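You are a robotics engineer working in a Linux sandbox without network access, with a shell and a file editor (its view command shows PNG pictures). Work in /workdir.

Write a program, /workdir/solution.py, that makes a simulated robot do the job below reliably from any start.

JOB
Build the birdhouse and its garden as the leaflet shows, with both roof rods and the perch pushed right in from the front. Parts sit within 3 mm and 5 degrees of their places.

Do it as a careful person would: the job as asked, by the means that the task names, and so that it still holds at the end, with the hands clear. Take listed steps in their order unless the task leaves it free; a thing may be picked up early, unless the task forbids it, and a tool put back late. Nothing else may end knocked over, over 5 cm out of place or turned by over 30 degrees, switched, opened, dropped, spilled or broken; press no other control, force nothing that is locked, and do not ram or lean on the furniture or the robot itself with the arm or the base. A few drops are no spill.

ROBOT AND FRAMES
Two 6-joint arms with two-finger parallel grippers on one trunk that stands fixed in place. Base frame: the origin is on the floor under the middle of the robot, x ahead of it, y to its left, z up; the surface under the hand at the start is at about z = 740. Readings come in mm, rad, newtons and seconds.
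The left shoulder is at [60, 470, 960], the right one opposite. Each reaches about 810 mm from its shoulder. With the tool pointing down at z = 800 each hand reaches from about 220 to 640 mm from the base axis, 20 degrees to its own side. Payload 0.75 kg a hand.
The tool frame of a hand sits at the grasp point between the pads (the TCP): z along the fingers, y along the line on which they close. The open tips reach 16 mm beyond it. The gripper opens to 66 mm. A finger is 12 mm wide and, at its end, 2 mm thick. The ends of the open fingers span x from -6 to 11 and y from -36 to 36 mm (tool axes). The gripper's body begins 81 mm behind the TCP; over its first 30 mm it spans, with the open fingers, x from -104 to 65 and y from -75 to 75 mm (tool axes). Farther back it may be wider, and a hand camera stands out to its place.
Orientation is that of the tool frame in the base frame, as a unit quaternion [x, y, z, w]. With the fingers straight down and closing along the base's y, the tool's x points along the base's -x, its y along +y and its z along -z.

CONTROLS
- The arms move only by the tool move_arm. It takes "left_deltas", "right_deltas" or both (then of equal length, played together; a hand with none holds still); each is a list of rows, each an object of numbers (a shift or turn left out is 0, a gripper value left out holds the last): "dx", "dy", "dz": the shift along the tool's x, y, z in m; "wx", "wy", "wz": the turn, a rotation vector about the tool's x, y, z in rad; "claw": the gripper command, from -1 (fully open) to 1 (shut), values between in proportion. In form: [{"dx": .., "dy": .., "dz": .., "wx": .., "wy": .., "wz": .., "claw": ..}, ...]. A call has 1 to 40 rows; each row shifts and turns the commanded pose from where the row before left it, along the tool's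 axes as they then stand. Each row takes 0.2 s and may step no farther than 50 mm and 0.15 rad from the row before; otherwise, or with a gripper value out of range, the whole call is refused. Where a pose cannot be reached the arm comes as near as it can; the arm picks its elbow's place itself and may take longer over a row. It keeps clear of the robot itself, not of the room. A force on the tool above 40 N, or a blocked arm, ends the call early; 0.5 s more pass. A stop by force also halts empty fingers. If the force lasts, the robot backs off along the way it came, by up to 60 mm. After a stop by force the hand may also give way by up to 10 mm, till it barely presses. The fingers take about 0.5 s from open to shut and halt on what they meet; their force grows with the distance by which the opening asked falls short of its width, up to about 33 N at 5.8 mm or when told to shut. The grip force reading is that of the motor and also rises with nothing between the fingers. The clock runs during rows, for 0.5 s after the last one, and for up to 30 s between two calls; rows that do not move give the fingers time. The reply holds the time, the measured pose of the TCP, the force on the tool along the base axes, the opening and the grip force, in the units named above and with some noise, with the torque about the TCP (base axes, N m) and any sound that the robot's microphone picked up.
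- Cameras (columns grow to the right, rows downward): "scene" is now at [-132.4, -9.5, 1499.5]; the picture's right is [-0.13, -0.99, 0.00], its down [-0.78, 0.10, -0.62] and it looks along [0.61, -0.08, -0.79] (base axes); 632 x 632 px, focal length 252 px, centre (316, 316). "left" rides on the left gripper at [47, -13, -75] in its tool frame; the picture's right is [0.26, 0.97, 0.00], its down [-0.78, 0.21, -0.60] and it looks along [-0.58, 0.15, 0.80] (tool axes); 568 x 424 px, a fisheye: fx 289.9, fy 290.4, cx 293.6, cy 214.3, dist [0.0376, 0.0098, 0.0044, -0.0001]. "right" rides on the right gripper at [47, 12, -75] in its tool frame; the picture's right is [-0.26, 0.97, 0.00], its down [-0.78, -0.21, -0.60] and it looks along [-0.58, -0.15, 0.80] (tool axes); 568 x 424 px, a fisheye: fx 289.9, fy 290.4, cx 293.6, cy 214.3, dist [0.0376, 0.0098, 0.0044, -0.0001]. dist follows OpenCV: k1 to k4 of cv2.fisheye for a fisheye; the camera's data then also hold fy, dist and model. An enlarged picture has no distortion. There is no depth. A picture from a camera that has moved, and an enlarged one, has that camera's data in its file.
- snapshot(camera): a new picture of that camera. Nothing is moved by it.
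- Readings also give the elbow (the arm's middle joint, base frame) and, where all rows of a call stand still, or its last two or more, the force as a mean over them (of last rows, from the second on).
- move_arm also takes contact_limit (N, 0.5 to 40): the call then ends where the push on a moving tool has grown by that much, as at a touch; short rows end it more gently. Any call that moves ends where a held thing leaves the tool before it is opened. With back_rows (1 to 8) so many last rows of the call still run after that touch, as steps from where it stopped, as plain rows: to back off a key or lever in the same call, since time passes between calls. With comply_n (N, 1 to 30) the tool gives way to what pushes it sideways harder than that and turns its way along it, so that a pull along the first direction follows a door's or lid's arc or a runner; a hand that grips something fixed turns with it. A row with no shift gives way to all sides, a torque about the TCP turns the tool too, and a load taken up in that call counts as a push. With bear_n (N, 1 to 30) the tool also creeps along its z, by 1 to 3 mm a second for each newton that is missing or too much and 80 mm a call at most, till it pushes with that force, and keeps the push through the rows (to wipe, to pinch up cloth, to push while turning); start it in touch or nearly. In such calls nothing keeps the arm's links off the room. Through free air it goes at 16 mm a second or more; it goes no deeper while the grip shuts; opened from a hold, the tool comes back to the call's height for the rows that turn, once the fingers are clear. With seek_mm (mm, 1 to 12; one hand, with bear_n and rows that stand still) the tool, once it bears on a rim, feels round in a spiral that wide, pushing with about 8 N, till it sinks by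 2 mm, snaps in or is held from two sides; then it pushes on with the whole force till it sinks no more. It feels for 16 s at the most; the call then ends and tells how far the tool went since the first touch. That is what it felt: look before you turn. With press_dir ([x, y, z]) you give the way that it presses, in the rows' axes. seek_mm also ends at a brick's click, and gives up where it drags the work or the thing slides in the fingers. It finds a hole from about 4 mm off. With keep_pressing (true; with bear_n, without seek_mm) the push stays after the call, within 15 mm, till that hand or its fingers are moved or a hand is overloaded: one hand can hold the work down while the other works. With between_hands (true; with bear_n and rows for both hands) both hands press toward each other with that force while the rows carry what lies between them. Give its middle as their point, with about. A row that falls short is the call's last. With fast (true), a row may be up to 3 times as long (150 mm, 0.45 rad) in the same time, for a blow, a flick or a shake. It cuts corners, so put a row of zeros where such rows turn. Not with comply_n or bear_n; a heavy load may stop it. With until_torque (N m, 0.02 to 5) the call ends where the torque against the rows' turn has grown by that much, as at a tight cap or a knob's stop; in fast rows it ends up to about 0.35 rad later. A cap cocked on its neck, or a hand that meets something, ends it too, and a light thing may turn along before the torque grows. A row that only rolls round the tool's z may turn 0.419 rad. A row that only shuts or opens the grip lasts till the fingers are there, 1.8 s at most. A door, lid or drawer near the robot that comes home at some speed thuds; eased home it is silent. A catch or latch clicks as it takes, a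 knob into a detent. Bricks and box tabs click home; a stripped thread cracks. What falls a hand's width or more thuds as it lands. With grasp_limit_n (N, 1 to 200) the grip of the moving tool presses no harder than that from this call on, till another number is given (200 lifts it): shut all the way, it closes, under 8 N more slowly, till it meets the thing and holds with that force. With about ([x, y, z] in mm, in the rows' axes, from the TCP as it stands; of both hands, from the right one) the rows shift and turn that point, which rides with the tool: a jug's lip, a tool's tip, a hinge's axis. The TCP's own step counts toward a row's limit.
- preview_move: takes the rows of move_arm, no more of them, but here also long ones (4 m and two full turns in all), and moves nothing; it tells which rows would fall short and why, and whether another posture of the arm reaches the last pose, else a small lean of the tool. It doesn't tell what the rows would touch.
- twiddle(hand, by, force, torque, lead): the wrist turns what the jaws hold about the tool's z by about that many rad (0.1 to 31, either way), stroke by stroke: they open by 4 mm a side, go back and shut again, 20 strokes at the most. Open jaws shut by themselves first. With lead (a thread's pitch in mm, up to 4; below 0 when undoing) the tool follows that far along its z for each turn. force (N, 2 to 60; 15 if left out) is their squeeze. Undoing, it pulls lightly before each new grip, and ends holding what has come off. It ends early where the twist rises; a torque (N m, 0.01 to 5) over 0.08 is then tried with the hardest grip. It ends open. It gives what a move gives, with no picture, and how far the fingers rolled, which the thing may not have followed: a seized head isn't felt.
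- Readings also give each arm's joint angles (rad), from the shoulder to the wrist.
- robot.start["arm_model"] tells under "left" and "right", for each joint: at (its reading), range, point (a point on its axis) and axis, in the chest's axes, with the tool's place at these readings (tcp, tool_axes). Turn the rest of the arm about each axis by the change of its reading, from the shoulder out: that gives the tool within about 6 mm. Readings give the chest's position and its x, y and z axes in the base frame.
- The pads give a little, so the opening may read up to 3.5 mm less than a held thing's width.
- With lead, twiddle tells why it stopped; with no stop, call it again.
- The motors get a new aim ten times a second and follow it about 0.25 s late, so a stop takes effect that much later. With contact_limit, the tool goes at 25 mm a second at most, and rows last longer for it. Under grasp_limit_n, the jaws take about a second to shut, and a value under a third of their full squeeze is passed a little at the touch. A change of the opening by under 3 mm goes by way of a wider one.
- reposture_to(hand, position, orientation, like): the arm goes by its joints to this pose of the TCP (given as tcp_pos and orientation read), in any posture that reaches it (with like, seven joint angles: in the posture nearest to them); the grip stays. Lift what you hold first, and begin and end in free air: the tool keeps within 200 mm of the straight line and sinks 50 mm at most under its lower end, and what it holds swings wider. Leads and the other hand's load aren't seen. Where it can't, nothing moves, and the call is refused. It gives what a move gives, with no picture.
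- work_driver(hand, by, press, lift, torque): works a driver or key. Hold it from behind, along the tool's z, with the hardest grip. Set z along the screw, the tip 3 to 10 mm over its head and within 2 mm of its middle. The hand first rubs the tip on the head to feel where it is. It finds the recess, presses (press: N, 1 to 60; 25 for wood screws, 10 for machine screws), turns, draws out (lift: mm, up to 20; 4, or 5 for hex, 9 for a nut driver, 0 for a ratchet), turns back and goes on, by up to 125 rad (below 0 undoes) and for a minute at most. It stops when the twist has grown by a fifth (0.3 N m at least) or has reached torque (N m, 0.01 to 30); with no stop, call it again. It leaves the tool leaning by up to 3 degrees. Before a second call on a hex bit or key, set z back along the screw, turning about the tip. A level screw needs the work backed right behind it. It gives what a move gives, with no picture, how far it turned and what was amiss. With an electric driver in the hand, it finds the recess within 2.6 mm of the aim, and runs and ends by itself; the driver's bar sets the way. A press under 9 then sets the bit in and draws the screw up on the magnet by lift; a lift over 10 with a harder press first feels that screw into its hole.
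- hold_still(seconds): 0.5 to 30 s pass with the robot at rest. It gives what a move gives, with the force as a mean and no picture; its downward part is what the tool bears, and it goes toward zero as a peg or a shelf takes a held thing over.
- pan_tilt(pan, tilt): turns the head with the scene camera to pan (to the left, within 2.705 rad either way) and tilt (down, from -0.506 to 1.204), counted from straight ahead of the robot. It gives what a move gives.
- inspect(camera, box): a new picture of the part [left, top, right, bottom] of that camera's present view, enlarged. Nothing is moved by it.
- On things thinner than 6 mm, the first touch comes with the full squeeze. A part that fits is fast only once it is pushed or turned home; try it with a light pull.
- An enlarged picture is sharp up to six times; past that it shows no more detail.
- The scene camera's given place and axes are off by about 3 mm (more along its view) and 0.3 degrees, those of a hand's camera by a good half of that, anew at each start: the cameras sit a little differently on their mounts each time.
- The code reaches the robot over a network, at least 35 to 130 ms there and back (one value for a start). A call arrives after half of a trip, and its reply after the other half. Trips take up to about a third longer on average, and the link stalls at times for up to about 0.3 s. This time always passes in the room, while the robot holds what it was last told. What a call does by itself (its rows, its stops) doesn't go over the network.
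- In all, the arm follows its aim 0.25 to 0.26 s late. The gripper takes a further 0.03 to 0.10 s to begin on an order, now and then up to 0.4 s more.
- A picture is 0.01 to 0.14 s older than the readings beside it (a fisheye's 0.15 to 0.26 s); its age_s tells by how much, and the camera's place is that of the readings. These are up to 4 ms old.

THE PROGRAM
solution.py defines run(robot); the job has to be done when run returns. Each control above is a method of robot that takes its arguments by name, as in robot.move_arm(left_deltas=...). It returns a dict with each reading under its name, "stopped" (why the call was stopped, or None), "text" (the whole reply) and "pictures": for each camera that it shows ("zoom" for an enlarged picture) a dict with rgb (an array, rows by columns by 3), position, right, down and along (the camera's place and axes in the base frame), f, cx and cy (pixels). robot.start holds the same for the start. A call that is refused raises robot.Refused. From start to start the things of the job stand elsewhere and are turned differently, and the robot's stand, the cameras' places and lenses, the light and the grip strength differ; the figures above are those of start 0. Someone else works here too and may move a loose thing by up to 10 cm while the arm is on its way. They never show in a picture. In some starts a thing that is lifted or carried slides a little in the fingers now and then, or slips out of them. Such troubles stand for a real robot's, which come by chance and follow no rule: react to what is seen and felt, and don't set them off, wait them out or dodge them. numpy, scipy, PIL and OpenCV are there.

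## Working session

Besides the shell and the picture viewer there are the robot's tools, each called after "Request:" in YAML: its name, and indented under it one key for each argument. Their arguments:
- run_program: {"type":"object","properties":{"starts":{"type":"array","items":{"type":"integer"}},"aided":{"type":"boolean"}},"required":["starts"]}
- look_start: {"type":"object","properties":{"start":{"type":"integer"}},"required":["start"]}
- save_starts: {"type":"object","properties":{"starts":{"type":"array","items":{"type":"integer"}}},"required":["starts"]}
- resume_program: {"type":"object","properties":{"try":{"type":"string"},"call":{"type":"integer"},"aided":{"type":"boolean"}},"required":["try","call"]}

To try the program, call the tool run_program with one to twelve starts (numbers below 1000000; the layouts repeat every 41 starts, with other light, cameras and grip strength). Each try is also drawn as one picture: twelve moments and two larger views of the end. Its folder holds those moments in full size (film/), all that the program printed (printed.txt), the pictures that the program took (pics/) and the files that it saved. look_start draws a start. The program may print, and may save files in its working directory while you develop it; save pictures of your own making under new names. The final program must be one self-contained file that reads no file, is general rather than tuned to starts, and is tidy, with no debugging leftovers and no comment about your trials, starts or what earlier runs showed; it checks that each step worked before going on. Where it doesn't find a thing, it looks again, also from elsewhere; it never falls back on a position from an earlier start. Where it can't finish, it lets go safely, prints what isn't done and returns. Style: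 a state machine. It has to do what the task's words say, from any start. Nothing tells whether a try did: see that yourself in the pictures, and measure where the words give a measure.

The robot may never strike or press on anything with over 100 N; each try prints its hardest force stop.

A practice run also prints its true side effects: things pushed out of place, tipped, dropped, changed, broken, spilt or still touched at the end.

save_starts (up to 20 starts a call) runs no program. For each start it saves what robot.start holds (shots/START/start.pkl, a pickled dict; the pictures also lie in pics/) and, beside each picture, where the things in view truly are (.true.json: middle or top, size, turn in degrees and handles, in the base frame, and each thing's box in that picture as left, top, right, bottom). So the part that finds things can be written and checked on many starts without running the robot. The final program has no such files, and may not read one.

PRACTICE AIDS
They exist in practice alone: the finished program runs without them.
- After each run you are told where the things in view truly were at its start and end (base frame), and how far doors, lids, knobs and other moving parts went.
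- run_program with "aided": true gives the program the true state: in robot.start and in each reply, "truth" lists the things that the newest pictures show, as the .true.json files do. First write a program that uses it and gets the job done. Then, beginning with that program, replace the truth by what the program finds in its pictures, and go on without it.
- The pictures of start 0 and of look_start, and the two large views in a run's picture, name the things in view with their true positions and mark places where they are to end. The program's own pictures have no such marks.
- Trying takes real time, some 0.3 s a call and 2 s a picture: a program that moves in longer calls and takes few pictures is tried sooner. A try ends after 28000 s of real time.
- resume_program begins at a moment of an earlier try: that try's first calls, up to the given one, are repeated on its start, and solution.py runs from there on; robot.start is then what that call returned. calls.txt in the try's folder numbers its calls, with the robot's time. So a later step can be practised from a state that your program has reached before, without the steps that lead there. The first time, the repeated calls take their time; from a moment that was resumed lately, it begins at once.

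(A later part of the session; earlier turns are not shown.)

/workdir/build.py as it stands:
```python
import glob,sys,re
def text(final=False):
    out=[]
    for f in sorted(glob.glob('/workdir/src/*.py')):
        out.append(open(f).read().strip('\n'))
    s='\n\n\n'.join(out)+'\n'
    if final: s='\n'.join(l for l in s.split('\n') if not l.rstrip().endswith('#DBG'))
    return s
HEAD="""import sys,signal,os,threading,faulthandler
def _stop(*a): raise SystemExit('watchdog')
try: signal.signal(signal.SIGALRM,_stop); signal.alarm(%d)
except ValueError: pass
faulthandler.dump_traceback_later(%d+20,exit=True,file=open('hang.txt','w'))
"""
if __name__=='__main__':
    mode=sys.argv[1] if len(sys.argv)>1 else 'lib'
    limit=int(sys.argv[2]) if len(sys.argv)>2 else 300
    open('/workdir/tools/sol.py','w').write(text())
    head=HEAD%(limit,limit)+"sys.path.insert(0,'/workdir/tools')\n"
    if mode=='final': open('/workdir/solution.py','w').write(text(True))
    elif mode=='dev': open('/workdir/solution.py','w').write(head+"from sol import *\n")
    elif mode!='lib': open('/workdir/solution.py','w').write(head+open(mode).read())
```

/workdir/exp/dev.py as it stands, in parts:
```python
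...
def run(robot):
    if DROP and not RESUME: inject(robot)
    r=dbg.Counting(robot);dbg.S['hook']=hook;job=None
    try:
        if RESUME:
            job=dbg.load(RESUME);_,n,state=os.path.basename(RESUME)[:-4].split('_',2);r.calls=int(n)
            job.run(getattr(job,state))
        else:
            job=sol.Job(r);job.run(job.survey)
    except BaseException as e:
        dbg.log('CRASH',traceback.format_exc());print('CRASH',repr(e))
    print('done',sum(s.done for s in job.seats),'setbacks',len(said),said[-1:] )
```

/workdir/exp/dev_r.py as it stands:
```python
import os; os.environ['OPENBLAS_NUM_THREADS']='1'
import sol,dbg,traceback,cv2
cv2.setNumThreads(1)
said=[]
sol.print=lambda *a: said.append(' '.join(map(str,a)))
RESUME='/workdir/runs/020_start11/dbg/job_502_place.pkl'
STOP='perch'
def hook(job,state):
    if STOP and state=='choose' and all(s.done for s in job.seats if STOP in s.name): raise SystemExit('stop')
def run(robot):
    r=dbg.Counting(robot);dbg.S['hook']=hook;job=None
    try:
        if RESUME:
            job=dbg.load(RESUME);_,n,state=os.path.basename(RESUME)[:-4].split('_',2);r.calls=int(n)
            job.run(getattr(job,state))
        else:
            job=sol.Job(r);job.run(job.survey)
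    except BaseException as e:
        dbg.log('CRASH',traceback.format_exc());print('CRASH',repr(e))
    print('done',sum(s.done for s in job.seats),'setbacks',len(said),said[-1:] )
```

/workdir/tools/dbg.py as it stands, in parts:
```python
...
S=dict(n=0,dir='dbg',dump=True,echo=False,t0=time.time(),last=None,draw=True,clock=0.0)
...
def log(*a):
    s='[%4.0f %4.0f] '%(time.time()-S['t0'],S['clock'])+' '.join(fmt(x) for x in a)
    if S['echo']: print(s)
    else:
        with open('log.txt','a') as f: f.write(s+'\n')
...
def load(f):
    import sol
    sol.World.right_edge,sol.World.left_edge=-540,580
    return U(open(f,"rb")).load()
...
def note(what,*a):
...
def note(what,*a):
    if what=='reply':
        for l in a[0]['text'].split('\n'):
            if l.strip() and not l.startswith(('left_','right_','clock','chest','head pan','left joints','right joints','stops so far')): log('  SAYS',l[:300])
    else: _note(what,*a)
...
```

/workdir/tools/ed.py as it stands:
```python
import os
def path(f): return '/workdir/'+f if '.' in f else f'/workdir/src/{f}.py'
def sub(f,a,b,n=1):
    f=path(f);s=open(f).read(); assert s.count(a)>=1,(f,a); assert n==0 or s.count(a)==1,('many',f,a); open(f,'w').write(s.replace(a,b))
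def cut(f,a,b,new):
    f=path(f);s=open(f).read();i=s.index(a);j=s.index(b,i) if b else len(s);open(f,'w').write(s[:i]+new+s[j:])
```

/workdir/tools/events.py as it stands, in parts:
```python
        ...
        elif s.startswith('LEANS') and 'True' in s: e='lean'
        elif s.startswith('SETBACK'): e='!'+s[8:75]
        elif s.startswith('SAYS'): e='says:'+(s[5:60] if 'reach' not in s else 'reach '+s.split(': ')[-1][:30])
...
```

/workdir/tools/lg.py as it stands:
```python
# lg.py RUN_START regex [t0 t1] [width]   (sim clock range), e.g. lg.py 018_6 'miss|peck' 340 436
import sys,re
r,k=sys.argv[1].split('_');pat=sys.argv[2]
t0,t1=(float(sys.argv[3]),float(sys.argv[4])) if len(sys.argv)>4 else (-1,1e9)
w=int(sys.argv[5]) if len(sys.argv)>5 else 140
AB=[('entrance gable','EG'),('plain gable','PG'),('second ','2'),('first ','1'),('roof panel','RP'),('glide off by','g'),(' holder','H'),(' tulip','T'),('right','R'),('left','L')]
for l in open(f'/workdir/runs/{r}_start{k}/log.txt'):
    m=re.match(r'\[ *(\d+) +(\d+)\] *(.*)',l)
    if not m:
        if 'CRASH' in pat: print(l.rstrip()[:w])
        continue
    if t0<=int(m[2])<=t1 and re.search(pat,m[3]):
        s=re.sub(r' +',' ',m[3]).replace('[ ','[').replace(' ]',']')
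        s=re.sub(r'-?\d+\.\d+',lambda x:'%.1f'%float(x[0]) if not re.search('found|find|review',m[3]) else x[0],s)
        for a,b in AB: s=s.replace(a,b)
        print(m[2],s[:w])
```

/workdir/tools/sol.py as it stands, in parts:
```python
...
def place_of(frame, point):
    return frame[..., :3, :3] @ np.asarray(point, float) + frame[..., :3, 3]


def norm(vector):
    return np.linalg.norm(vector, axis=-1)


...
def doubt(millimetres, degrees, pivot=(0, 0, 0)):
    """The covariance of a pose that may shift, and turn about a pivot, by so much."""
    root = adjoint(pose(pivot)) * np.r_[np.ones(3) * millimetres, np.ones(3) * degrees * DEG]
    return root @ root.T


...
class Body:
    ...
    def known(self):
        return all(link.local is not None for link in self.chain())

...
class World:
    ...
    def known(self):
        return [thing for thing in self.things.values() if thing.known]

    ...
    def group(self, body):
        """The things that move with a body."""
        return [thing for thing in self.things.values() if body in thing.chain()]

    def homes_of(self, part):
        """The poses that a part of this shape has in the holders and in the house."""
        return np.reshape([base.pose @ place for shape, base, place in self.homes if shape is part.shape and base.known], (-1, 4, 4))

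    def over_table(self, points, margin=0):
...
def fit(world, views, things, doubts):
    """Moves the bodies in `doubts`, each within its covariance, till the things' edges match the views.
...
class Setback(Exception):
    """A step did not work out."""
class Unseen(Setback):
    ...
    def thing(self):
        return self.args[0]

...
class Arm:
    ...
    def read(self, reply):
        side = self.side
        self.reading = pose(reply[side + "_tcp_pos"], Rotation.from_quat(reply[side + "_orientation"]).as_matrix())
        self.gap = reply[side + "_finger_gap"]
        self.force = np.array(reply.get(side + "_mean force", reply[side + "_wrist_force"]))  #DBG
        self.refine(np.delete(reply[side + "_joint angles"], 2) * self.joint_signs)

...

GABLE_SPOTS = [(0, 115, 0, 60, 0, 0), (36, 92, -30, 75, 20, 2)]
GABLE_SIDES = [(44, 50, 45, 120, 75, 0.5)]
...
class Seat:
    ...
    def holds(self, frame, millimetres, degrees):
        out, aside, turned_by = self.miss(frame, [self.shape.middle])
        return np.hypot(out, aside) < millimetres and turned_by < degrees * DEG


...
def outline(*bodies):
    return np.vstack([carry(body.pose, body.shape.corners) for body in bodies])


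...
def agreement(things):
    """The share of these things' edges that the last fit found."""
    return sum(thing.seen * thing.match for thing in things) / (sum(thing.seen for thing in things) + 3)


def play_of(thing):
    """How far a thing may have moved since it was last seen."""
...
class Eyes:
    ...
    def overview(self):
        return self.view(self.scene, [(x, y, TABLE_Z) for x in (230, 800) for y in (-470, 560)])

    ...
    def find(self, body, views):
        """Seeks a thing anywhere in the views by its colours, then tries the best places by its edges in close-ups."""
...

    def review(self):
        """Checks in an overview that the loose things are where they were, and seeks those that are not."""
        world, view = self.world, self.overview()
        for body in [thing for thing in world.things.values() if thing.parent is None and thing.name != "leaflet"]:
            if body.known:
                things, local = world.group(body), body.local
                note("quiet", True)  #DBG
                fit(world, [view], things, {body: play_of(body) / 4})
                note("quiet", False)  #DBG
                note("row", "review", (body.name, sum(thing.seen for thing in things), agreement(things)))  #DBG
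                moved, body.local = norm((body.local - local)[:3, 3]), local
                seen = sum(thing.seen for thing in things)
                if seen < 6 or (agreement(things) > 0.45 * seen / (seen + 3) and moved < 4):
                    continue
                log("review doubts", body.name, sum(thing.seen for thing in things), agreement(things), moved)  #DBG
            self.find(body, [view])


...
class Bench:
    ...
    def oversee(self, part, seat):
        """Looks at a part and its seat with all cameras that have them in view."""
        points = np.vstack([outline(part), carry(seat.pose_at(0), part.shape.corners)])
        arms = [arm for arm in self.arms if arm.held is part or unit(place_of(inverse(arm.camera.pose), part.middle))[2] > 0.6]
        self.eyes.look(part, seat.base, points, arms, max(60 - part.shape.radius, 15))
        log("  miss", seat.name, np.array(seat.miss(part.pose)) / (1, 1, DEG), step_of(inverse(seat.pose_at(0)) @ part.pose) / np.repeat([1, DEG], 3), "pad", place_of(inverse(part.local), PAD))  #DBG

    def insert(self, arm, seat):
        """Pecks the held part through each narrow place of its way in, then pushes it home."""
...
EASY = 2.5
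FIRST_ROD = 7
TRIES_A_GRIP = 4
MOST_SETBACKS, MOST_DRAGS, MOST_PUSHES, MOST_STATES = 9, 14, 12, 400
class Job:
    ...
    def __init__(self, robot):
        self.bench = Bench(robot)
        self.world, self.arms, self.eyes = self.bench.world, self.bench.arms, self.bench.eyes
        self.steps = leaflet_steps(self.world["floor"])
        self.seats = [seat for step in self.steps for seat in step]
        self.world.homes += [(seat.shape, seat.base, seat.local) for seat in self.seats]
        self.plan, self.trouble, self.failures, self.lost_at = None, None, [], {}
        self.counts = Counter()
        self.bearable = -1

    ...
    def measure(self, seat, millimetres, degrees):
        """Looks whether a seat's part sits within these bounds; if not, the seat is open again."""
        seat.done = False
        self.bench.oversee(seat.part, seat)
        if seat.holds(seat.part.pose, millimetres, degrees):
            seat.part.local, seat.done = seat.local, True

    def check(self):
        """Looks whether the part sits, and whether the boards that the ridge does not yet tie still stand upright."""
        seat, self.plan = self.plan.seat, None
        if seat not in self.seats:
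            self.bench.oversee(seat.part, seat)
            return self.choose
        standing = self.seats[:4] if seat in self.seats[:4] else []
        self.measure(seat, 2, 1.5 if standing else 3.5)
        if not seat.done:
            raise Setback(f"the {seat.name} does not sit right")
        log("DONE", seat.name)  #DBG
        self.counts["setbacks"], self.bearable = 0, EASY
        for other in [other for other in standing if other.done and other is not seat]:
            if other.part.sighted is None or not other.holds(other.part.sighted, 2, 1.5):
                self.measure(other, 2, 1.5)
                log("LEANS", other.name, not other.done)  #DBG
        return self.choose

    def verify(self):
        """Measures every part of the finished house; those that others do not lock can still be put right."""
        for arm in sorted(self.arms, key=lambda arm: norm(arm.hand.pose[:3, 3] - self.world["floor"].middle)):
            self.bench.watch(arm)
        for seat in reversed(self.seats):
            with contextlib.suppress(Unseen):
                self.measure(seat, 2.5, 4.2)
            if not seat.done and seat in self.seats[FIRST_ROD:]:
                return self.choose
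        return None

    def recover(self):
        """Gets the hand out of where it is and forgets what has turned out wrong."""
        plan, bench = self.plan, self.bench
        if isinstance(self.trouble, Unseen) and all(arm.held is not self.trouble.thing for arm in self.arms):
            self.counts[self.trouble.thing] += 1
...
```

```bash
cd /workdir && cat > tools/final.py <<'EOF'
import sys,re,glob,numpy as np,collections
def nums(s): return np.array([float(x) for x in re.findall(r'-?\d+\.?\d*',s)])
R=collections.defaultdict(list)
for d in sorted(sum((glob.glob(f'/workdir/runs/{r}_start*') for r in sys.argv[1:]),[])):
    t=open(d+'/log.txt').read()
    if 'STATE verify' not in t: continue
    for m in re.finditer(r'miss ([a-z ]+) (\[.*)',t[t.rindex('STATE verify'):]):
        R[m[1]].append(nums(m[2])[:9])
for k,v in R.items():
    v=np.array(v);print('%-17s n=%d out %.1f..%.1f aside %.1f turn'%(k,len(v),v[:,0].min(),v[:,0].max(),v[:,1].max()),np.sort(v[:,2])[-5:].round(1))
EOF
python3 tools/final.py 024; python3 tools/lg.py 024_97 'plan' 140 170 170; grep -n '"entrance gable"' -B2 -A8 src/b_shapes.py | head -40; grep -n '"garden holder"\|"wall holder"\|"roof holder"\|"rod rest"' -A3 src/b_shapes.py
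```

```text
yellow tulip      n=11 out 0.0..0.2 aside 0.8 turn [0.4 0.4 0.4 0.5 0.7]
pink tulip        n=11 out 0.0..0.1 aside 0.4 turn [0.2 0.2 0.3 0.3 0.4]
right fence       n=11 out 0.1..0.3 aside 0.4 turn [0.2 0.2 0.4 0.4 0.4]
left fence        n=11 out 0.1..0.3 aside 0.4 turn [0.2 0.3 0.4 0.4 0.7]
perch             n=11 out -0.2..1.2 aside 0.7 turn [2.6 2.7 2.8 2.8 2.8]
right rod         n=11 out -0.4..2.3 aside 0.5 turn [0.1 0.1 0.1 0.1 0.3]
left rod          n=11 out -0.5..0.6 aside 0.6 turn [0.1 0.1 0.2 0.2 0.2]
right roof panel  n=11 out -0.1..0.3 aside 0.6 turn [0.1 0.1 0.1 0.1 0.2]
left roof panel   n=11 out 0.1..0.4 aside 0.6 turn [0.1 0.1 0.1 0.2 0.2]
ridge             n=11 out 0.5..0.7 aside 0.5 turn [0.2 0.2 0.2 0.2 0.3]
right wall        n=11 out 0.1..0.6 aside 0.7 turn [0.3 0.4 0.4 0.4 0.9]
left wall         n=11 out -0.1..0.3 aside 0.4 turn [0.3 0.3 0.3 0.4 0.4]
front gable       n=11 out 0.0..0.3 aside 0.6 turn [0.1 0.2 0.2 0.2 0.3]
back gable        n=11 out 0.0..0.2 aside 0.4 turn [0.2 0.2 0.2 0.2 0.3]
155 plan EG -> front gable L cost 0.1 pad [0. 0. 115.] z [0.3 0.0 -1.0] xz 0.3 flip 1
293-    "floor": floor_shape(),
294-    "plain gable": gable_shape(False),
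295:    "entrance gable": gable_shape(True),
296-    "wall": Shape([board(rectangle(0, 45.5, 87, 91), TEAL, [diamond(0, 60, 22, 28)])] + tab(0, 44)),
297-    "ridge": Shape([board(mirrored([(42.8, 0), (43.7, 12.3), (50.3, 12.3), (51.2, 0), (65, 0), (65, 42), (55, 52)]),
298-                          WHITE, [diamond(x, 42, 10.5, 12) for x in (-26, 0, 26)])]),
299-    "roof": Shape([board(rectangle(0, 0, 130, 84), RED, [rectangle(x, 0, 6.6, 20.8) for x in (-47, 47)])]),
300-    "rod": Shape(turned([(-20, 5.6, -18.5, 7, YELLOW), (-18.5, 7, 0, 7, YELLOW),
301-                         (0, 3, 126.5, 3, OAK), (126.5, 3, 128, 2, OAK)], LYING), 2, Y),
302-    "perch": Shape(turned([(-40, 5.1, -38.5, 6.5, BLUE), (-38.5, 6.5, 0, 6.5, BLUE),
303-                           (0, 4, 14.5, 4, OAK), (14.5, 4, 16, 3, OAK)], LYING), 1.5, Y),
307:    "wall holder": holder_shape(150, 210, 15),
308:    "roof holder": holder_shape(160, 160, 19),
309:    "garden holder": holder_shape(60, 200, 15, (25, 75)),
310:    "rod rest": rest_shape(),
311-    "leaflet": Shape([block((0, 4), (-210, 210), (0, 297), PRINT, frame=turn(Y, 28 * DEG))], 10),
312-}
313-
```

```bash
cd /workdir && for d in runs/024_start*; do echo -n "$d: "; grep "miss right rod" $d/log.txt | tail -3 | sed 's/.*miss right rod//' | cut -c1-20 | tr '\n' ' '; echo -n ' | '; grep "miss perch" $d/log.txt | tail -3 | sed 's/.*miss perch//' | cut -c1-20 | tr '\n' ' '; echo; done; sed -n '/^def gable_shape/,/^def /p;/^def holder_shape/,/^def /p' src/b_shapes.py
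```

```text
runs/024_start82:  [-0.87  0.31  0.1 ]  [-0.58  0.37  0.15]  [0.1  0.27 0.1 ] [   |  [-0.42  0.49  0.12]  [-0.19  0.31  2.36]  [-0.06  0.55  2.6 ] 
runs/024_start84:  [-0.77  1.6   0.65]  [-0.28  0.47  0.21]  [0.27 0.23 0.06] [-  |  [-0.11  0.49  0.71]  [0.18 0.47 2.25] [-  [0.1  0.49 2.72] [  
runs/024_start85:  [-0.68  0.58  0.11]  [-0.14  0.43  0.09]  [1.72 0.24 0.29] [   |  [-2.69  1.09  0.72]  [0.53 0.4  3.1 ] [   [0.32 0.47 2.75] [  
runs/024_start86:  [-0.54  0.54  0.15]  [0.34 0.84 0.23] [   [0.64 0.37 0.01] [-  |  [-0.54  0.25  0.27]  [-0.15  0.24  1.8 ]  [-0.09  0.54  2.6 ] 
runs/024_start87:  [-0.89  0.19  0.2 ]  [0.53 0.45 0.27] [   [1.46 0.23 0.  ] [   |  [-0.83  0.49  0.74]  [-0.02  0.67  2.79]  [0.01 0.53 2.75] [- 
runs/024_start89:  [-0.54  0.19  0.2 ]  [-0.49  0.46  0.04]  [-0.43  0.3   0.06]  |  [-1.56  0.36  1.49]  [1.09 0.46 2.89] [   [1.19 0.31 2.61] [  
runs/024_start92:  [-0.33  0.29  0.31]  [-0.3   1.09  0.31]  [0.88 0.3  0.13] [   |  [-0.32  0.12  0.31]  [-0.09  0.33  1.98]  [-0.04  0.36  2.34] 
runs/024_start93:  [-0.36  0.41  0.21]  [1.29 0.46 0.1 ] [   [2.3  0.28 0.03] [   |  [-0.69  0.15  0.31]  [-0.28  0.34  2.44]  [-0.01  0.49  2.58] 
runs/024_start95:  [-1.04  0.41  0.14]  [-0.42  0.51  0.25]  [-0.08  0.46  0.13]  |  [-0.46  0.18  0.91]  [-0.27  0.4   1.73]  [-0.18  0.39  2.23] 
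runs/024_start97:  [-0.67  0.24  0.27]  [-0.42  0.5   0.09]  [0.93 0.36 0.1 ] [   |  [-0.37  0.51  0.51]  [-0.02  0.49  2.52]  [0.01 0.54 2.62] [- 
runs/024_start98:  [12.26  0.47  0.25]  [-1.18  0.15  0.02]  [-0.21  0.49  0.07]  |  [13.35  0.87  0.88]  [-0.51  1.    0.11]  [0.07 0.28 2.44] [- 
runs/024_start99:  [-0.81  0.13  0.3 ]  [-0.25  0.68  0.15]  [0.2  0.41 0.08] [-  |  [-0.13  0.6   0.72]  [-0.14  0.27  1.4 ]  [-0.05  0.7   2.75] 
def gable_shape(entrance):
    holes = [circle(0, 80, 16, 28), circle(0, 44, 4.15)] if entrance else []
    solids = [board(mirrored([(55, 0), (55, 92), (4.2, 134.6), (3.3, 120)]), BIRCH, holes)]
    for side in (-1, 1):
        solids += tab(28 * side, 22)
        solids.append(Solid(rectangle(0, 8, 20, 16), -3, 3, BIRCH, holes=[circle(0, EYE_HEIGHT, 3.55)],
                            frame=slope(side) @ UPRIGHT))
        solids.append(Solid(circle(0, EYE_HEIGHT, 4, 6), -2.98, 2.98, BURNT, holes=[circle(0, EYE_HEIGHT, 3.5)],
                            frame=slope(side) @ UPRIGHT))
        solids.append(Solid(rectangle(0, 0, 20, 6), 16, 20, BIRCH, frame=slope(side), top=rectangle(0, 0, 14, 3)))
    if entrance:
        solids.append(Solid(mirrored([(14, 32), (24, 60), (24, 94), (12, 106)]), 3, 9, YELLOW, BURNT, holes, UPRIGHT))
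    return Shape(solids)


def fence_shape():
def holder_shape(depth, width, height, holes=()):
    pits = [Solid(circle(0, y, 4.15), height - 1, height + 0.02, BURNT) for y in holes]
    return Shape([block((-depth / 2, depth / 2), (-width / 2, width / 2), (0, height), OAK), *pits], 5)


def tulip_shape(colour):
```

```bash
cd /workdir && cat > exp/r1.py <<'EOF'
import sys,glob,re; sys.path.insert(0,'/workdir/tools')
import dbg,sol,numpy as np
dbg.S['quiet']=True; dbg.S['dump']=False
for run in sys.argv[1:]:
    d='/workdir/runs/'+run.replace('_','_start'); t=open(d+'/log.txt').read()
    i=min(t.index('DONE right rod'),t.index('DONE left rod'))
    print(run)
    line=''
    for l in t[i-900:].split('\n')[1:]:
        m=re.match(r'\[ *\d+ +(\d+)\] *(.*)',l)
        if not m: continue
        if m[2].startswith('plan'): print(line); line=m[1]+' '+m[2][5:40]+': '
        elif m[2].startswith('STATE verify'): line+=' VERIFY '
        elif m[2].startswith('fit'):
            w,views,things,doubts=dbg.load(d+'/dbg/%03d.pkl'%int(m[2].split()[1]))
            rods=sorted([x for x in things if x.name.endswith(' rod') and x.parent is w['floor']],key=lambda r:r.local[0,3])
            if not rods: continue
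            for r in rods: doubts[r]=sol.doubt((0.4,2,0.4),0.5)
            g=w['entrance gable']
            sol.fit(w,views,things,doubts)
            line+=' '+'/'.join(('L' if r.local[0,3]<0 else 'R')+'%.1f'%(sol.HOUSE_Y-65-r.local[1,3]) for r in rods if r.covariance[1,1]<0.2)
    print(line[:300])
EOF
python3 exp/r1.py 024_93 024_85 024_87 | cut -c1-260
```

```text
024_93
 R1.3
614 first rod -> left rod right cost 0.:  R1.0 R1.1 R0.2 R1.7 R0.7  L0.1/R2.8
668 perch -> perch right cost 4.9 pad [: 
696 perch -> perch left cost 3.1 pad [ :  R2.4 R0.1 R-5.5  R-4.0 R-0.4 R-1.2 R2.7
783 perch -> perch left cost 0.0 pad [ :  L0.9/R2.9 R1.9 R1.6 L1.0/R2.6
805 pink tulip -> pink tulip left cost :  L0.8/R2.5 R2.4 L0.3/R2.4
848 first fence -> left fence left cost:  R2.4 R2.3 R2.3
885 yellow tulip -> yellow tulip left c:    
924 second fence -> right fence right c:  L0.7 L0.7 L0.7 L0.7 VERIFY  L0.5/R2.3 L0.7/R2.2 L0.5/R2.3 L0.7/R2.3 L0.5/R2.2 L0.5/R2.3 L0.6/R2.3 L0.6/R2.3 L0.6/R2.3 L0.6/R2.4 L0.6/R2.3 L0.6/R2.3 L0.5/R2.2 L0.7/R2.4
024_85
 R-0.1
728 second rod -> left rod right cost 0:  R-0.3 R-0.3 R-1.0 R-0.3 R0.0 R0.1 L-0.3/R0.6
792 floor -> 1 right cost 1.9 pad [  48:   L0.0/R-0.0
836 perch -> perch right cost 2.6 pad [:  L-0.1 L-1.3 L1.3 L-1.6    L1.5
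912 pink tulip -> pink tulip left cost :  L1.3/R2.3 R2.0 R1.7
968 yellow tulip -> yellow tulip left c:  R1.9  R1.6
1014 first fence -> left fence left cost:  R1.6 R1.6 L0.7/R1.6
1055 second fence -> right fence left co:       VERIFY  L0.5/R1.6 L0.6/R1.6 R1.5 L0.6/R1.5 L0.5/R1.6 L0.6/R1.8 L0.6/R1.7 L0.6/R1.7 L0.6/R1.8 L0.6/R1.8 L0.6/R1.7 L0.7/R1.6 L0.6/R1.6 L0.7/R1.8
024_87
 R0.5
554 first rod -> left rod right cost 1.:      R2.1   L0.2/R2.1
607 perch -> perch right cost 1.0 pad [:  L0.1/R2.1 L-5.8 L-0.9 L-0.0/R0.9
645 pink tulip -> pink tulip left cost :  L-0.1/R1.3 R1.2 L-0.2/R1.2
689 yellow tulip -> yellow tulip left c:     L0.0
731 first fence -> right fence left cos:    
769 second fence -> left fence left cos:  R1.3 R1.3 R1.3 R1.3 L-0.1/R1.3 VERIFY  L-0.2/R1.3 L-0.2/R1.3 L-0.2/R1.3 L-0.2/R1.3 L-0.1/R1.3 L-0.1/R1.4 L-0.1/R1.4 L-0.1/R1.4 L-0.1/R1.4 L-0.1/R1.4 L-0.0/R1.5 L-0.1/R1.4 L-0.2/R1.4 L-0.1/R1.5
```

```bash
cd /workdir && cat > /tmp/e2.py <<'EOF'
import sys; sys.path.insert(0,'/workdir/tools')
from ed import *
cut('g_eyes','    def review(self):',None,'''    def confirms(self, body, view):
        """Whether a view shows a thing where it is thought to be, or too little of it to tell."""
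        things, local = self.world.group(body), body.local
        note("quiet", True)  #DBG
        fit(self.world, [view], things, {body: play_of(body) / 4})
        note("quiet", False)  #DBG
        moved, body.local = norm((body.local - local)[:3, 3]), local
        seen = sum(thing.seen for thing in things)
        if not (seen < 6 or (agreement(things) > 0.45 * seen / (seen + 3) and moved < 4)):  #DBG
            log("review doubts", body.name, seen, agreement(things), moved)  #DBG
        return seen < 6 or (agreement(things) > 0.45 * seen / (seen + 3) and moved < 4)

    def review(self):
        """Checks that the loose things are where they were, in a close-up if in doubt, and seeks those that are not."""
        view = self.overview()
        for body in [thing for thing in self.world.things.values() if thing.parent is None and thing.name != "leaflet"]:
            if body.known and (self.confirms(body, view) or self.confirms(body, self.view(self.scene, outline(body), 25))):
                continue
            self.find(body, [view])
''')
sub('c_world','''        """The poses that a part of this shape has in the holders and in the house."""
        return np.reshape([base.pose @ place for shape, base, place in self.homes if shape is part.shape and base.known], (-1, 4, 4))
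''','''        """The poses that a part of this shape has in the holders and in the house, but for those that are taken."""
        homes = [base.pose @ place for shape, base, place in self.homes if shape is part.shape and base.known]
        taken = [other.middle for other in self.known() if other.shape is part.shape and other is not part]
        free = [home for home in homes if all(norm(place_of(home, part.shape.middle) - spot) > 10 for spot in taken)]
        return np.reshape(free, (-1, 4, 4))
''')
sub('f_plan','GABLE_SPOTS = [(0, 115,','GABLE_SPOTS = [(0, 116,')
cut('i_job','    def check(self):','    def verify(self):','''    def check(self):
        """Looks whether the part sits."""
        seat, self.plan = self.plan.seat, None
        if seat not in self.seats:
            self.bench.oversee(seat.part, seat)
            return self.choose
        self.measure(seat, 2, 1.5 if seat in self.boards else 3.5)
        if not seat.done:
            raise Setback(f"the {seat.name} does not sit right")
        log("DONE", seat.name)  #DBG
        self.counts["setbacks"], self.bearable = 0, EASY
        seat.part.sighted = seat.part.pose
        if seat in self.pins and all(pin.done for pin in self.pins):
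            return self.check_pins
        return self.check_boards if seat in self.boards else self.choose

    def check_boards(self):
        """Looks whether the boards that the ridge does not yet tie still stand upright."""
        for seat in self.boards:
            if seat.done and (seat.part.sighted is None or not seat.holds(seat.part.sighted, 2, 1.5)):
                self.measure(seat, 2, 1.5)
                log("LEANS", seat.name, not seat.done)  #DBG
        return self.choose

    def check_pins(self):
        """Looks whether the rods and the perch are still right in, since pushing one jogs the others."""
        for seat in self.pins:
            if self.counts[seat] < 2:
                self.measure(seat, 1.5, 4)
                log("JOGGED", seat.name, not seat.done)  #DBG
        return self.choose

''')
sub('i_job','''        self.world.homes += [''','''        self.boards = [seat for seat in self.seats if seat.name.endswith(("gable", "wall"))]
        self.pins = [seat for seat in self.seats if seat.name.endswith(("rod", "perch"))]
        self.world.homes += [''')
sub('i_job','seat in self.seats[FIRST_ROD:]','seat in self.pins + self.steps[-1]')
sub('i_job','FIRST_ROD = 7\n','')
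sub('tools/events.py',"        elif s.startswith('SETBACK')","        elif s.startswith('JOGGED') and 'True' in s: e='jogged'\n        elif s.startswith('SETBACK')")
EOF
python3 /tmp/e2.py && python3 build.py && cat tools/res.sh && ls runs/024_start93/dbg | grep job_53; ls runs/024_start98/dbg | grep job_56; ls runs/024_start85/dbg | grep 'job_.*check'
```

```text
#!/bin/bash
# res.sh RUN_START CALL STATE [STOP] [limit]
r=${1%_*}; k=${1#*_}
f=/workdir/runs/${r}_start$k/dbg/job_$(printf %03d $2)_$3.pkl
ls $f || exit 1
stop=None; [ -n "$4" ] && stop="'$4'"
sed -e "s#^RESUME=.*#RESUME='$f'#" -e "s#^STOP=.*#STOP=$stop#" /workdir/exp/dev.py > /workdir/exp/dev_r.py
cd /workdir && python3 build.py exp/dev_r.py ${5:-900}
job_533_release.pkl
job_536_check.pkl
job_539_choose.pkl
job_561_release.pkl
job_564_check.pkl
job_567_choose.pkl
job_569_pick.pkl
job_065_check.pkl
job_095_check.pkl
job_150_check.pkl
job_188_check.pkl
job_227_check.pkl
job_304_check.pkl
job_349_check.pkl
job_375_check.pkl
job_410_check.pkl
job_456_check.pkl
job_503_check.pkl
job_577_check.pkl
job_612_check.pkl
job_640_check.pkl
job_667_check.pkl
job_710_check.pkl
```

```bash
cd /workdir && python3 - <<'EOF'
import sys; sys.path.insert(0,'/workdir/tools')
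from ed import *
sub('exp/dev.py',"            job.run(getattr(job,state))","            job.boards,job.pins=job.seats[:4],job.seats[7:10]\n            job.run(getattr(job,state))")
EOF
tools/res.sh 024_93 536 check 'pink tulip' 1500
```

```text
/workdir/runs/024_start93/dbg/job_536_check.pkl
```

Request:
resume_program:
  try: "024_start93"
  call: 536

```text
start 93: the program ran to its end; ended at 913 s after 85 calls; force stops 0; side effects: none; picture: runs/025_start93/film.png
truly, at the start (base frame, mm): birdhouse floor middle [541.0, -31.0, 749.0], turned -87.0 degrees; plain gable middle [595.0, 350.0, 818.0], turned 0.0 degrees; entrance gable middle [596.0, 293.0, 818.0], turned 0.0 degrees; side wall middle [596.0, 242.0, 796.0], turned 0.0 degrees; roof panel middle [573.0, -261.0, 787.0], turned -175.0 degrees; side wall middle [596.0, 188.0, 796.0], turned 0.0 degrees; roof panel middle [582.0, -314.0, 787.0], turned -175.0 degrees; ridge board middle [563.0, -208.0, 771.0], turned 10.0 degrees; picket fence middle [333.0, 119.0, 770.0], turned 0.0 degrees; wooden tulip middle [324.0, -35.0, 767.0], turned 47.0 degrees; picket fence middle [333.0, 69.0, 770.0], turned 0.0 degrees; wooden tulip middle [479.0, 355.0, 767.0], turned -31.0 degrees; roof rod middle [361.0, -269.0, 765.0], turned 0.0 degrees; roof rod middle [316.0, -268.0, 765.0], turned 0.0 degrees; perch middle [485.0, -309.0, 746.0], turned -10.0 degrees; rod rest middle [360.0, -273.0, 754.0], turned 0.0 degrees
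truly, at the end (base frame, mm): birdhouse floor middle [402.0, -68.0, 749.0], turned -86.0 degrees; plain gable middle [479.0, -62.0, 821.0], turned -86.0 degrees; entrance gable middle [382.0, -69.0, 821.0], turned -86.0 degrees; side wall middle [428.0, -14.0, 799.0], turned 4.0 degrees; roof panel middle [435.0, -103.0, 868.0], turned -86.0 degrees; side wall middle [436.0, -117.0, 799.0], turned -176.0 degrees; roof panel middle [429.0, -27.0, 868.0], turned 94.0 degrees; ridge board middle [432.0, -65.0, 892.0], turned 4.0 degrees; picket fence middle [333.0, 119.0, 770.0], turned 0.0 degrees; wooden tulip middle [340.0, -12.0, 777.0], turned -104.0 degrees; picket fence middle [333.0, 69.0, 770.0], turned 0.0 degrees; roof rod middle [424.0, -108.0, 873.0], turned -86.0 degrees; roof rod middle [417.0, -24.0, 873.0], turned -86.0 degrees; perch middle [364.0, -70.0, 801.0], turned -85.0 degrees; garden holder middle [333.0, 144.0, 747.0], turned -90.0 degrees; rod rest middle [360.0, -273.0, 754.0], turned -1.0 degrees
CRASH SystemExit('watchdog')
done 10 setbacks 0 []
```

```bash
cd /workdir; head -2 runs/025_start93/log.txt | cut -c1-100; grep -E 'STATE|JOGG|miss|plan|CRASH' runs/025_start93/log.txt | cut -c1-130 | head -40
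```

```text
[1209    0] STATE check call 536
[1217    0]   fit 1 0.8s perch 164/91% floor 215/90% plain gable 1/69% entrance gable 408/92% first 
[1209    0] STATE check call 536
[1217    0]   miss perch [-0.37  0.32  2.45] [ 0.18  0.38 -0.4   2.44 -0.26  0.13] pad [  3.72  24.15 -34.68]
[1217    0] STATE check_pins call 539
[1225    0]   miss left rod [0.65 1.03 0.31] [-0.24 -0.65 -0.23 -0.25  0.    0.19] pad [ -31.95   36.23 -110.05]
[1225    0] JOGGED left rod False
[1235    0]   miss right rod [2.41 0.27 0.06] [ 0.01 -2.41 -0.14 -0.05 -0.   -0.04] pad [  38.4    37.52 -105.12]
[1235    0] JOGGED right rod True
[1243    0]   miss perch [-0.22  0.35  2.39] [ 0.2   0.23 -0.35  2.38 -0.    0.19] pad [  3.88  24.34 -34.69]
[1243    0] JOGGED perch False
[1243    0] STATE choose call 548
[1248    0] STATE pick call 549
[1248    0]   plan second rod -> right rod right cost 0.0 pad [ -0. -10.   3.] z [ 0.67  0.51 -0.54] xz 0.5 flip 1
[1297  838] STATE place call 561
[1306  838]   miss right rod [2.27 0.73 0.73] [-1.1  -2.26  0.11  0.21  0.39 -0.7 ] pad [ 0.01 -9.78  3.36]
[1323  841]   miss right rod [-0.87  1.01  0.08] [-0.81  0.87  0.33 -0.03  0.2   0.08] pad [ 0.06 -9.68  3.2 ]
[1323  841] STATE release call 568
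[1337  847] STATE check call 571
[1344  847]   miss right rod [-0.44  0.47  0.21] [-0.2   0.44 -0.38  0.    0.2  -0.21] pad [  38.88   34.71 -104.78]
[1344  847] STATE check_pins call 574
[1354  847]   miss left rod [1.04 0.34 0.05] [-0.25 -1.04 -0.09 -0.05  0.    0.01] pad [ -32.05   36.13 -110.32]
[1354  847] JOGGED left rod False
[1363  847]   miss right rod [-0.48  0.47  0.2 ] [-0.16  0.49 -0.42  0.02 -0.   -0.2 ] pad [  38.48   34.61 -104.9 ]
[1363  847] JOGGED right rod False
[1371  847]   miss perch [0.11 0.24 2.32] [-0.   -0.09 -0.41  2.31 -0.   -0.25] pad [  3.89  24.74 -34.61]
[1371  847] JOGGED perch False
[1371  847] STATE choose call 583
[1377  847] STATE pick call 584
[1377  847]   plan pink tulip -> pink tulip left cost 0.1 pad [ 0. -0. 37.] z [-0.49  0.12 -0.86] xz 0.5 flip 1
[1416  878] STATE bring call 595
[1433  887] STATE place call 597
[1440  887]   miss pink tulip [25.18  0.61  0.48] [-0.4  -0.48 25.18 -0.16 -0.46 -0.1 ] pad [-0.52 -0.89 36.64]
[1470  899]   miss pink tulip [10.51  1.09  0.6 ] [-1.    0.01 10.51 -0.03  0.6   0.01] pad [-0.47 -0.89 36.49]
[1490  908]   miss pink tulip [0.14 0.97 0.37] [ 0.87  0.4   0.14 -0.28 -0.25 -0.  ] pad [-0.5  -0.92 36.58]
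[1490  908] STATE release call 618
[1500  911] CRASH Traceback (most recent call last):
    self.bench.let_go(plan.arm, min(plan.width + 6, plan.opening), plan.seat.base)
```

```bash
cd /workdir && sed -n 1,292p src/b_shapes.py; sed -n 303,320p src/b_shapes.py
```

```text
# ---------------------------------------------------------------- shapes

(NOTHING, ROBOT, CLOTH, LAWN, BURNT, BIRCH, OAK, TEAL, RED, WHITE,
 YELLOW, BLUE, PINK, LEAF, PRINT) = range(15)
UPRIGHT = pose(rotation=np.c_[X, Z, -Y])


def rectangle(x, y, width, height):
    return np.array([(-1, -1), (1, -1), (1, 1), (-1, 1)]) * (width / 2, height / 2) + (x, y)


def circle(x, y, radius, corners=16):
    angles = np.arange(corners) * 2 * np.pi / corners
    return np.c_[np.cos(angles), np.sin(angles)] * radius / np.cos(np.pi / corners) ** 0.6 + (x, y)


def diamond(x, y, width, height):
    return np.array([(1, 0), (0, 1), (-1, 0), (0, -1)]) * (width / 2, height / 2) + (x, y)


def mirrored(half):
    """A whole outline from its right half, given from the bottom up."""
    half = np.array(half, float)
    return np.vstack([half, half[::-1] * (-1, 1)])


class Solid:
    """An anticlockwise outline with holes, drawn out along its frame's z, maybe to another outline."""

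    FINE = 5

    def __init__(self, outline, low, high, face, rim=None, holes=(), frame=np.eye(4), top=None):
        outline = np.array(outline, float)
        top = outline if top is None else np.array(top, float)
        holes = [np.array(hole, float)[::-1] for hole in holes]
        self.loops = [[outline] + holes, [top] + holes]
        self.levels = (low, high)
        self.face, self.rim, self.frame = face, face if rim is None else rim, frame

    def rings(self):
        """Each loop's lower and upper corners in the shape's frame."""
        for pair in zip(*self.loops):
            yield [carry(self.frame, np.c_[loop, np.full(len(loop), z)]) for loop, z in zip(pair, self.levels)]

    def distance(self, points):
        """Signed distance, with the wider of the two outlines for both."""
        local = carry(inverse(self.frame), points)
        loops = max(self.loops, key=lambda loops: np.ptp(loops[0], axis=0).prod())
        low, high = loops[0].min(0) - 2, loops[0].max(0) + 2
        fine = self.FINE if np.max(high - low) < 150 else 2
        inside = np.zeros(((high - low) * fine + 2).astype(int)[::-1], np.uint8)
        cv2.fillPoly(inside, [np.round((loop - low) * fine).astype(np.int32) for loop in loops], 1)
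        field = (cv2.distanceTransform(1 - inside, cv2.DIST_L2, 5) - cv2.distanceTransform(inside, cv2.DIST_L2, 5))
        near = np.clip(local[:, :2], low, high)
        cell = np.round((near - low) * fine).astype(int)
        across = field[cell[:, 1], cell[:, 0]] / fine + norm(local[:, :2] - near)
        along = np.maximum(self.levels[0] - local[:, 2], local[:, 2] - self.levels[1])
        return np.where((across > 0) & (along > 0), np.hypot(across, along), np.maximum(across, along))


def block(x, y, z, colour, **more):
    """A box from three (low, high) ranges."""
    return Solid(rectangle(np.mean(x), np.mean(y), np.ptp(x), np.ptp(y)), *z, colour, **more)


def turned(profile, frame=np.eye(4)):
    """Solids of revolution from rows of (low z, its radius, high z, its radius, colour)."""
    return [Solid(circle(0, 0, r0), z0, z1, colour, frame=frame, top=circle(0, 0, r1))
            for z0, r0, z1, r1, colour in profile]


def board(outline, colour, holes=()):
    """An upright 6 mm board with burnt edges."""
    return Solid(outline, -3, 3, colour, BURNT, holes, UPRIGHT)


def tab(x, width):
    return [Solid(rectangle(x, 0, width, 6), -7, 0, BIRCH),
            Solid(rectangle(x, 0, width - 2, 4), -8.5, -7, BIRCH, top=rectangle(x, 0, width, 6))]


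def within(loops, points):
    """Which points of the plane lie inside the outline and outside its holes."""
    a = np.vstack(loops)
    b = np.vstack([np.roll(loop, -1, 0) for loop in loops])
    x, y = points[:, :1], points[:, 1:2]
    slope = (b[:, 0] - a[:, 0]) / (b[:, 1] - a[:, 1] + 1e-12)
    return (((a[:, 1] > y) != (b[:, 1] > y)) & (x < a[:, 0] + (y - a[:, 1]) * slope)).sum(1) % 2 == 1


class Shape:
    """A rigid set of solids with what seeing and planning need of it; a turned shape has an axis."""

    def __init__(self, solids, spacing=2.5, axis=np.zeros(3)):
        self.solids, self.axis = solids, axis
        quads, colours, edges = [], [], []
        for solid in solids:
            up = solid.frame[:3, 2]
            for low, high in solid.rings():
                low_next, high_next = np.roll(low, -1, 0), np.roll(high, -1, 0)
                out = unit(np.cross(high_next - low, high - low_next))
                quads += list(np.stack([low, low_next, high_next, high], 1))
                colours += [solid.rim] * len(low)
                for i in range(len(low)):
                    edges += [(low[i], low_next[i], out[i], -up, solid.rim != solid.face),
                              (high[i], high_next[i], out[i], up, solid.rim != solid.face),
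                              (low[i], high[i], out[i], out[i - 1], False)]
        self.quads, self.quad_colours = np.array(quads), np.array(colours)
        self.quad_normals = unit(np.cross(self.quads[:, 2] - self.quads[:, 0], self.quads[:, 3] - self.quads[:, 1]))
        self.low, self.high = self.quads.min((0, 1)), self.quads.max((0, 1))
        self.middle, self.radius = (self.low + self.high) / 2, norm(self.high - self.low) / 2
        self.corners = np.array(list(itertools.product(*zip(self.low, self.high))))
        start, end, first, second, contrast = (np.array(column) for column in zip(*edges))
        counts = np.maximum(np.round(norm(end - start) / spacing), 1).astype(int)
        which = np.repeat(np.arange(len(counts)), counts)
        share = np.concatenate([(np.arange(count) + 0.5) / count for count in counts])
        self.edge_points = start[which] + share[:, None] * (end - start)[which]
        self.edge_steps = ((end - start) / counts[:, None])[which]
        self.edge_normals = np.stack([first, second], 1)[which]
        self.edge_contrast = contrast[which]
        self.field = self.patches = None

    def outline_points(self, spacing):
        """Points on the edges, about so far apart."""
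        cells = np.floor(self.edge_points / spacing + 0.001)
        order = np.argsort(-norm((self.edge_points - self.middle) / (self.high - self.low)))
        return self.edge_points[order[np.unique(cells[order], axis=0, return_index=True)[1]]]

    def skin(self):
        """Evenly spread points of the surface: places, normals, colours and the area of each."""
        if self.patches is None:
            extent = self.high - self.low
            pitch = np.sqrt((extent * np.roll(extent, 1)).sum() / 260)
            found = []
            for axis, sign in itertools.product(range(3), (-1, 1)):
                area = np.prod(extent) / extent[axis]
                count = int(area / pitch ** 2) + 1
                share = np.insert(np.c_[(np.arange(count) + 0.5) / count, (np.arange(count) * 0.618034 + 0.3) % 1],
                                  axis, 0.5, axis=1)
                eye = self.middle + sign * 20000 * np.eye(3)[axis]
                rays = unit(self.low + share * extent - eye)
                depth, colour = self.cast(eye, rays)
                hit = np.isfinite(depth)
                found.append((eye + rays[hit] * depth[hit, None], -rays[hit], colour[hit],
                              np.full(hit.sum(), area / count)))
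            self.patches = [np.concatenate(column) for column in zip(*found)]
        return self.patches

    def cast(self, eye, rays):
        """Distance and colour of the first surface along each ray from one eye."""
        depth, colour = np.full(len(rays), np.inf), np.full(len(rays), NOTHING)
        first, second = (self.low - eye) / (rays + 1e-12), (self.high - eye) / (rays + 1e-12)
        near = np.nonzero(np.maximum(np.minimum(first, second).max(1), 0) <= np.maximum(first, second).min(1))[0]
        if not len(near):
            return depth, colour
        rays = rays[near]
        facing = ((self.quads[:, 0] - eye) * self.quad_normals).sum(1) < 0
        quads, normals = self.quads[facing] - eye, self.quad_normals[facing]
        sides = np.cross(quads, np.roll(quads, -1, 1))
        quad, ray = np.nonzero((sides.reshape(-1, 3) @ rays.T <= 0).reshape(len(quads), 4, len(rays)).all(1))
        hits = [(ray, (quads[quad, 0] * normals[quad]).sum(1) / ((rays[ray] * normals[quad]).sum(1) - 1e-12),
                 self.quad_colours[facing][quad])]
        for solid in self.solids:
            start = (eye - solid.frame[:3, 3]) @ solid.frame[:3, :3]
            if not solid.levels[0] <= start[2] <= solid.levels[1]:
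                side = int(start[2] > solid.levels[1])
                ways = rays @ solid.frame[:3, :3]
                reach = (solid.levels[side] - start[2]) / (ways[:, 2] + 1e-12)
                spots = start[:2] + ways[:, :2] * reach[:, None]
                outline = solid.loops[side][0]
                ray = np.nonzero((reach > 0) & (spots > outline.min(0)).all(1) & (spots < outline.max(0)).all(1))[0]
                if len(ray):
                    ray = ray[within(solid.loops[side], spots[ray])]
                    hits.append((ray, reach[ray], np.full(len(ray), solid.face)))
        ray, reach, paint = (np.concatenate(column) for column in zip(*hits))
        order = np.argsort(-reach)
        order = order[reach[order] > 0]
        depth[near[ray[order]]], colour[near[ray[order]]] = reach[order], paint[order]
        return depth, colour

    def distance(self, points):
        """Signed distance of points; only roughly where it is over 12 mm."""
        if self.field is None:
            pitch = max(1.0, self.radius / 60)
            grid = np.meshgrid(*[np.arange(a - 14, b + 14 + pitch, pitch) for a, b in zip(self.low, self.high)],
                               indexing="ij")
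            nodes = np.stack(grid, -1).reshape(-1, 3)
            values = np.min([solid.distance(nodes) for solid in self.solids], 0)
            self.field = (pitch, values.reshape(grid[0].shape).astype(np.float32))
        pitch, values = self.field
        result = norm(np.maximum(np.abs(points - self.middle) - (self.high - self.low) / 2, 0))
        near = result < 12
        result[near] = ndimage.map_coordinates(values, ((points[near] - self.low + 14) / pitch).T, order=1)
        return result


class Body:
    """A rigid thing: its pose within its parent and the covariance of that pose."""

    def __init__(self, name, shape=None, parent=None, local=None):
        self.name, self.shape, self.parent, self.local = name, shape, parent, local
        self.covariance = np.zeros((6, 6))
        self.seen, self.match, self.sighted = 0.0, 0.0, None
        self.freedom = np.r_[1, 1, 1, np.ones(3) if shape is None else 1 - shape.axis]

    @property
    def pose(self):
        return self.local if self.parent is None else self.parent.pose @ self.local

    @property
    def known(self):
        return all(link.local is not None for link in self.chain())

    @property
    def middle(self):
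        return place_of(self.pose, self.shape.middle)

    def chain(self):
        return [self] + ([] if self.parent is None else self.parent.chain())

    def put(self, frame):
        self.local = frame if self.parent is None else inverse(self.parent.pose) @ frame

    def attach(self, parent):
        frame, self.parent = self.pose, parent
        self.put(frame)


# ---------------------------------------------------------------- the kit

PITCH = 40 * DEG
APEX = 92 + 55 * np.tan(PITCH)
FRONT_Y, BACK_Y, HOUSE_Y = -17.0, 77.0, 30.0
FLOOR_THICKNESS = 18.0
EYE_HEIGHT = 9.7


def slope(side):
    """The frame at the foot of a gable's lug: z out of the roof, y to the back."""
    return shift(z=APEX) @ turn(Y, side * PITCH) @ shift(x=side * 47)


def gable_shape(entrance):
    holes = [circle(0, 80, 16, 28), circle(0, 44, 4.15)] if entrance else []
    solids = [board(mirrored([(55, 0), (55, 92), (4.2, 134.6), (3.3, 120)]), BIRCH, holes)]
    for side in (-1, 1):
        solids += tab(28 * side, 22)
        solids.append(Solid(rectangle(0, 8, 20, 16), -3, 3, BIRCH, holes=[circle(0, EYE_HEIGHT, 3.55)],
                            frame=slope(side) @ UPRIGHT))
        solids.append(Solid(circle(0, EYE_HEIGHT, 4, 6), -2.98, 2.98, BURNT, holes=[circle(0, EYE_HEIGHT, 3.5)],
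                            frame=slope(side) @ UPRIGHT))
        solids.append(Solid(rectangle(0, 0, 20, 6), 16, 20, BIRCH, frame=slope(side), top=rectangle(0, 0, 14, 3)))
    if entrance:
        solids.append(Solid(mirrored([(14, 32), (24, 60), (24, 94), (12, 106)]), 3, 9, YELLOW, BURNT, holes, UPRIGHT))
    return Shape(solids)


def fence_shape():
    half = [(30, 0), (30, 30), (24, 38), (18, 30), (18, 26), (14, 26), (14, 30), (8, 38), (2, 30), (2, 26)]
    return Shape([board(mirrored(half), WHITE, [rectangle(x, 14, 4, 12) for x in (-16, 0, 16)])] + tab(0, 30), 2)


def floor_shape():
    holes = []
    for side in (-1, 1):
        holes += [rectangle(28 * side, FRONT_Y, 22.3, 6.3), rectangle(28 * side, BACK_Y, 22.3, 6.3),
                  rectangle(52 * side, HOUSE_Y, 6.3, 44.3), rectangle(48 * side, -93, 30.3, 6.3),
                  circle(60 * side, -58, 4.15)]
    return Shape([Solid(rectangle(0, 0, 170, 210), -9, 0, LAWN, BURNT, holes),
                  Solid(rectangle(0, 0, 170, 210), -FLOOR_THICKNESS, -9, BURNT)], 3.5)


def rest_shape():
    solids = [block((-65, 65), (-60, 60), (0, 10), OAK)]
    for x, y, gap in [(x, y, 3.5) for x in (-45, 0) for y in (-42, 50)] + [(45, -16, 7), (45, 8, 7)]:
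        fork = mirrored([(15, 10), (15, 28), (gap, 28), (gap, 25.4 - gap)])
        solids.append(Solid(fork, -4, 4, OAK, frame=shift(x, y) @ UPRIGHT))
    return Shape(solids, 4)


def holder_shape(depth, width, height, holes=()):
    pits = [Solid(circle(0, y, 4.15), height - 1, height + 0.02, BURNT) for y in holes]
    return Shape([block((-depth / 2, depth / 2), (-width / 2, width / 2), (0, height), OAK), *pits], 5)


def tulip_shape(colour):
    return Shape(turned([(-8, 3, -6.7, 4, BIRCH), (-6.7, 4, 0, 4, BIRCH), (0, 7.8, 6.3, 4, LEAF), (6.3, 4, 24, 4, LEAF),
                         (24, 6, 31, 11, colour), (31, 11, 43, 11, colour), (43, 11, 46, 8, colour)]), 1.5, Z)


LYING = turn(X, -np.pi / 2)
SHAPES = {
                           (0, 4, 14.5, 4, OAK), (14.5, 4, 16, 3, OAK)], LYING), 1.5, Y),
    "fence": fence_shape(),
    "pink tulip": tulip_shape(PINK),
    "yellow tulip": tulip_shape(YELLOW),
    "wall holder": holder_shape(150, 210, 15),
    "roof holder": holder_shape(160, 160, 19),
    "garden holder": holder_shape(60, 200, 15, (25, 75)),
    "rod rest": rest_shape(),
    "leaflet": Shape([block((0, 4), (-210, 210), (0, 297), PRINT, frame=turn(Y, 28 * DEG))], 10),
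}


def lying(shape):
    """The poses, but for place and heading, in which a part lies on the table."""
    angles = [84 * DEG] if shape.axis[2] else [0] if shape.axis[1] else [np.pi / 2, -np.pi / 2]
    frames = turn(X, angles) @ pose(-shape.middle)
    return shift(z=TABLE_Z - carry(frames, shape.edge_points)[..., 2].min(1)) @ frames
```

```bash
cd /workdir && python3 - <<'EOF'
import build,re,ast
s=build.text(True)
open('/tmp/final.py','w').write(s)
L=s.split('\n');print(len(L),'lines; >120:',sum(len(l)>120 for l in L),'>130:',sum(len(l)>130 for l in L))
t=ast.parse(s)
names=[]
for n in ast.walk(t):
    if isinstance(n,(ast.FunctionDef,ast.ClassDef)): names.append(n.name)
    elif isinstance(n,ast.Attribute) and isinstance(n.ctx,ast.Store): names.append(n.attr)
    elif isinstance(n,ast.Name) and isinstance(n.ctx,ast.Store): names.append(n.id)
    elif isinstance(n,ast.arg): names.append(n.arg)
loads={n.attr for n in ast.walk(t) if isinstance(n,ast.Attribute) and isinstance(n.ctx,ast.Load)}|{n.id for n in ast.walk(t) if isinstance(n,ast.Name) and isinstance(n.ctx,ast.Load)}
print('unused',sorted(set(names)-loads))
for f in ast.walk(t):
    if isinstance(f,ast.FunctionDef):
        st={n.id for n in ast.walk(f) if isinstance(n,ast.Name) and isinstance(n.ctx,ast.Store)}|{a.arg for a in f.args.args}
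        ld={n.id for n in ast.walk(f) if isinstance(n,ast.Name) and isinstance(n.ctx,ast.Load)}
        if st-ld-{'_','self'}: print(f.name,st-ld-{'_','self'})
print('nodoc',[f.name for f in ast.walk(t) if isinstance(f,(ast.FunctionDef,ast.ClassDef)) and not ast.get_docstring(f)])
EOF
python3 -m pyflakes /tmp/final.py 2>&1 | head
```

```text
2507 lines; >120: 36 >130: 5
unused ['_', '__getitem__', '__str__']
nodoc ['pose', 'shift', 'inverse', 'place_of', 'norm', 'unit', 'flat_doubt', 'heading', 'rectangle', 'circle', 'diamond', 'tab', 'gable_shape', 'fence_shape', 'floor_shape', 'rest_shape', 'holder_shape', 'tulip_shape', 'picture_pose', 'within_limits', 'claw', 'hand_at', 'tightness', 'both_sides', 'transfer', 'cheapest', 'outline', 'restore', 'run', '__init__', '__init__', '__init__', 'pose', 'known', 'middle', 'chain', 'put', 'attach', '__init__', '__getitem__', 'known', 'chroma', '__init__', '__init__', 'pixels', 'inside', 'rays', 'colours', '__init__', '__init__', 'thing', '__str__', '__init__', 'read', 'place_links', 'flip', 'frames', 'tool', 'hand_doubt', 'grip', '__init__', '__init__', 'way', 'pose_at', 'holds', 'seat', '__init__', 'view', 'overview', '__init__', 'travel', 'grasp', 'push', 'draw_out', 'hand_over', 'set_down', 'back_off', '__init__', 'troubles', 'run', 'parts_for', 'forget', 'unseat', 'make_room', 'survey', 'calibrate', 'pick', 'bring', 'place', 'release', 'pads_to_go', 'surprise', 'tool', 'miss', 'look', 'line_up']
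python3.13: No module named pyflakes
```

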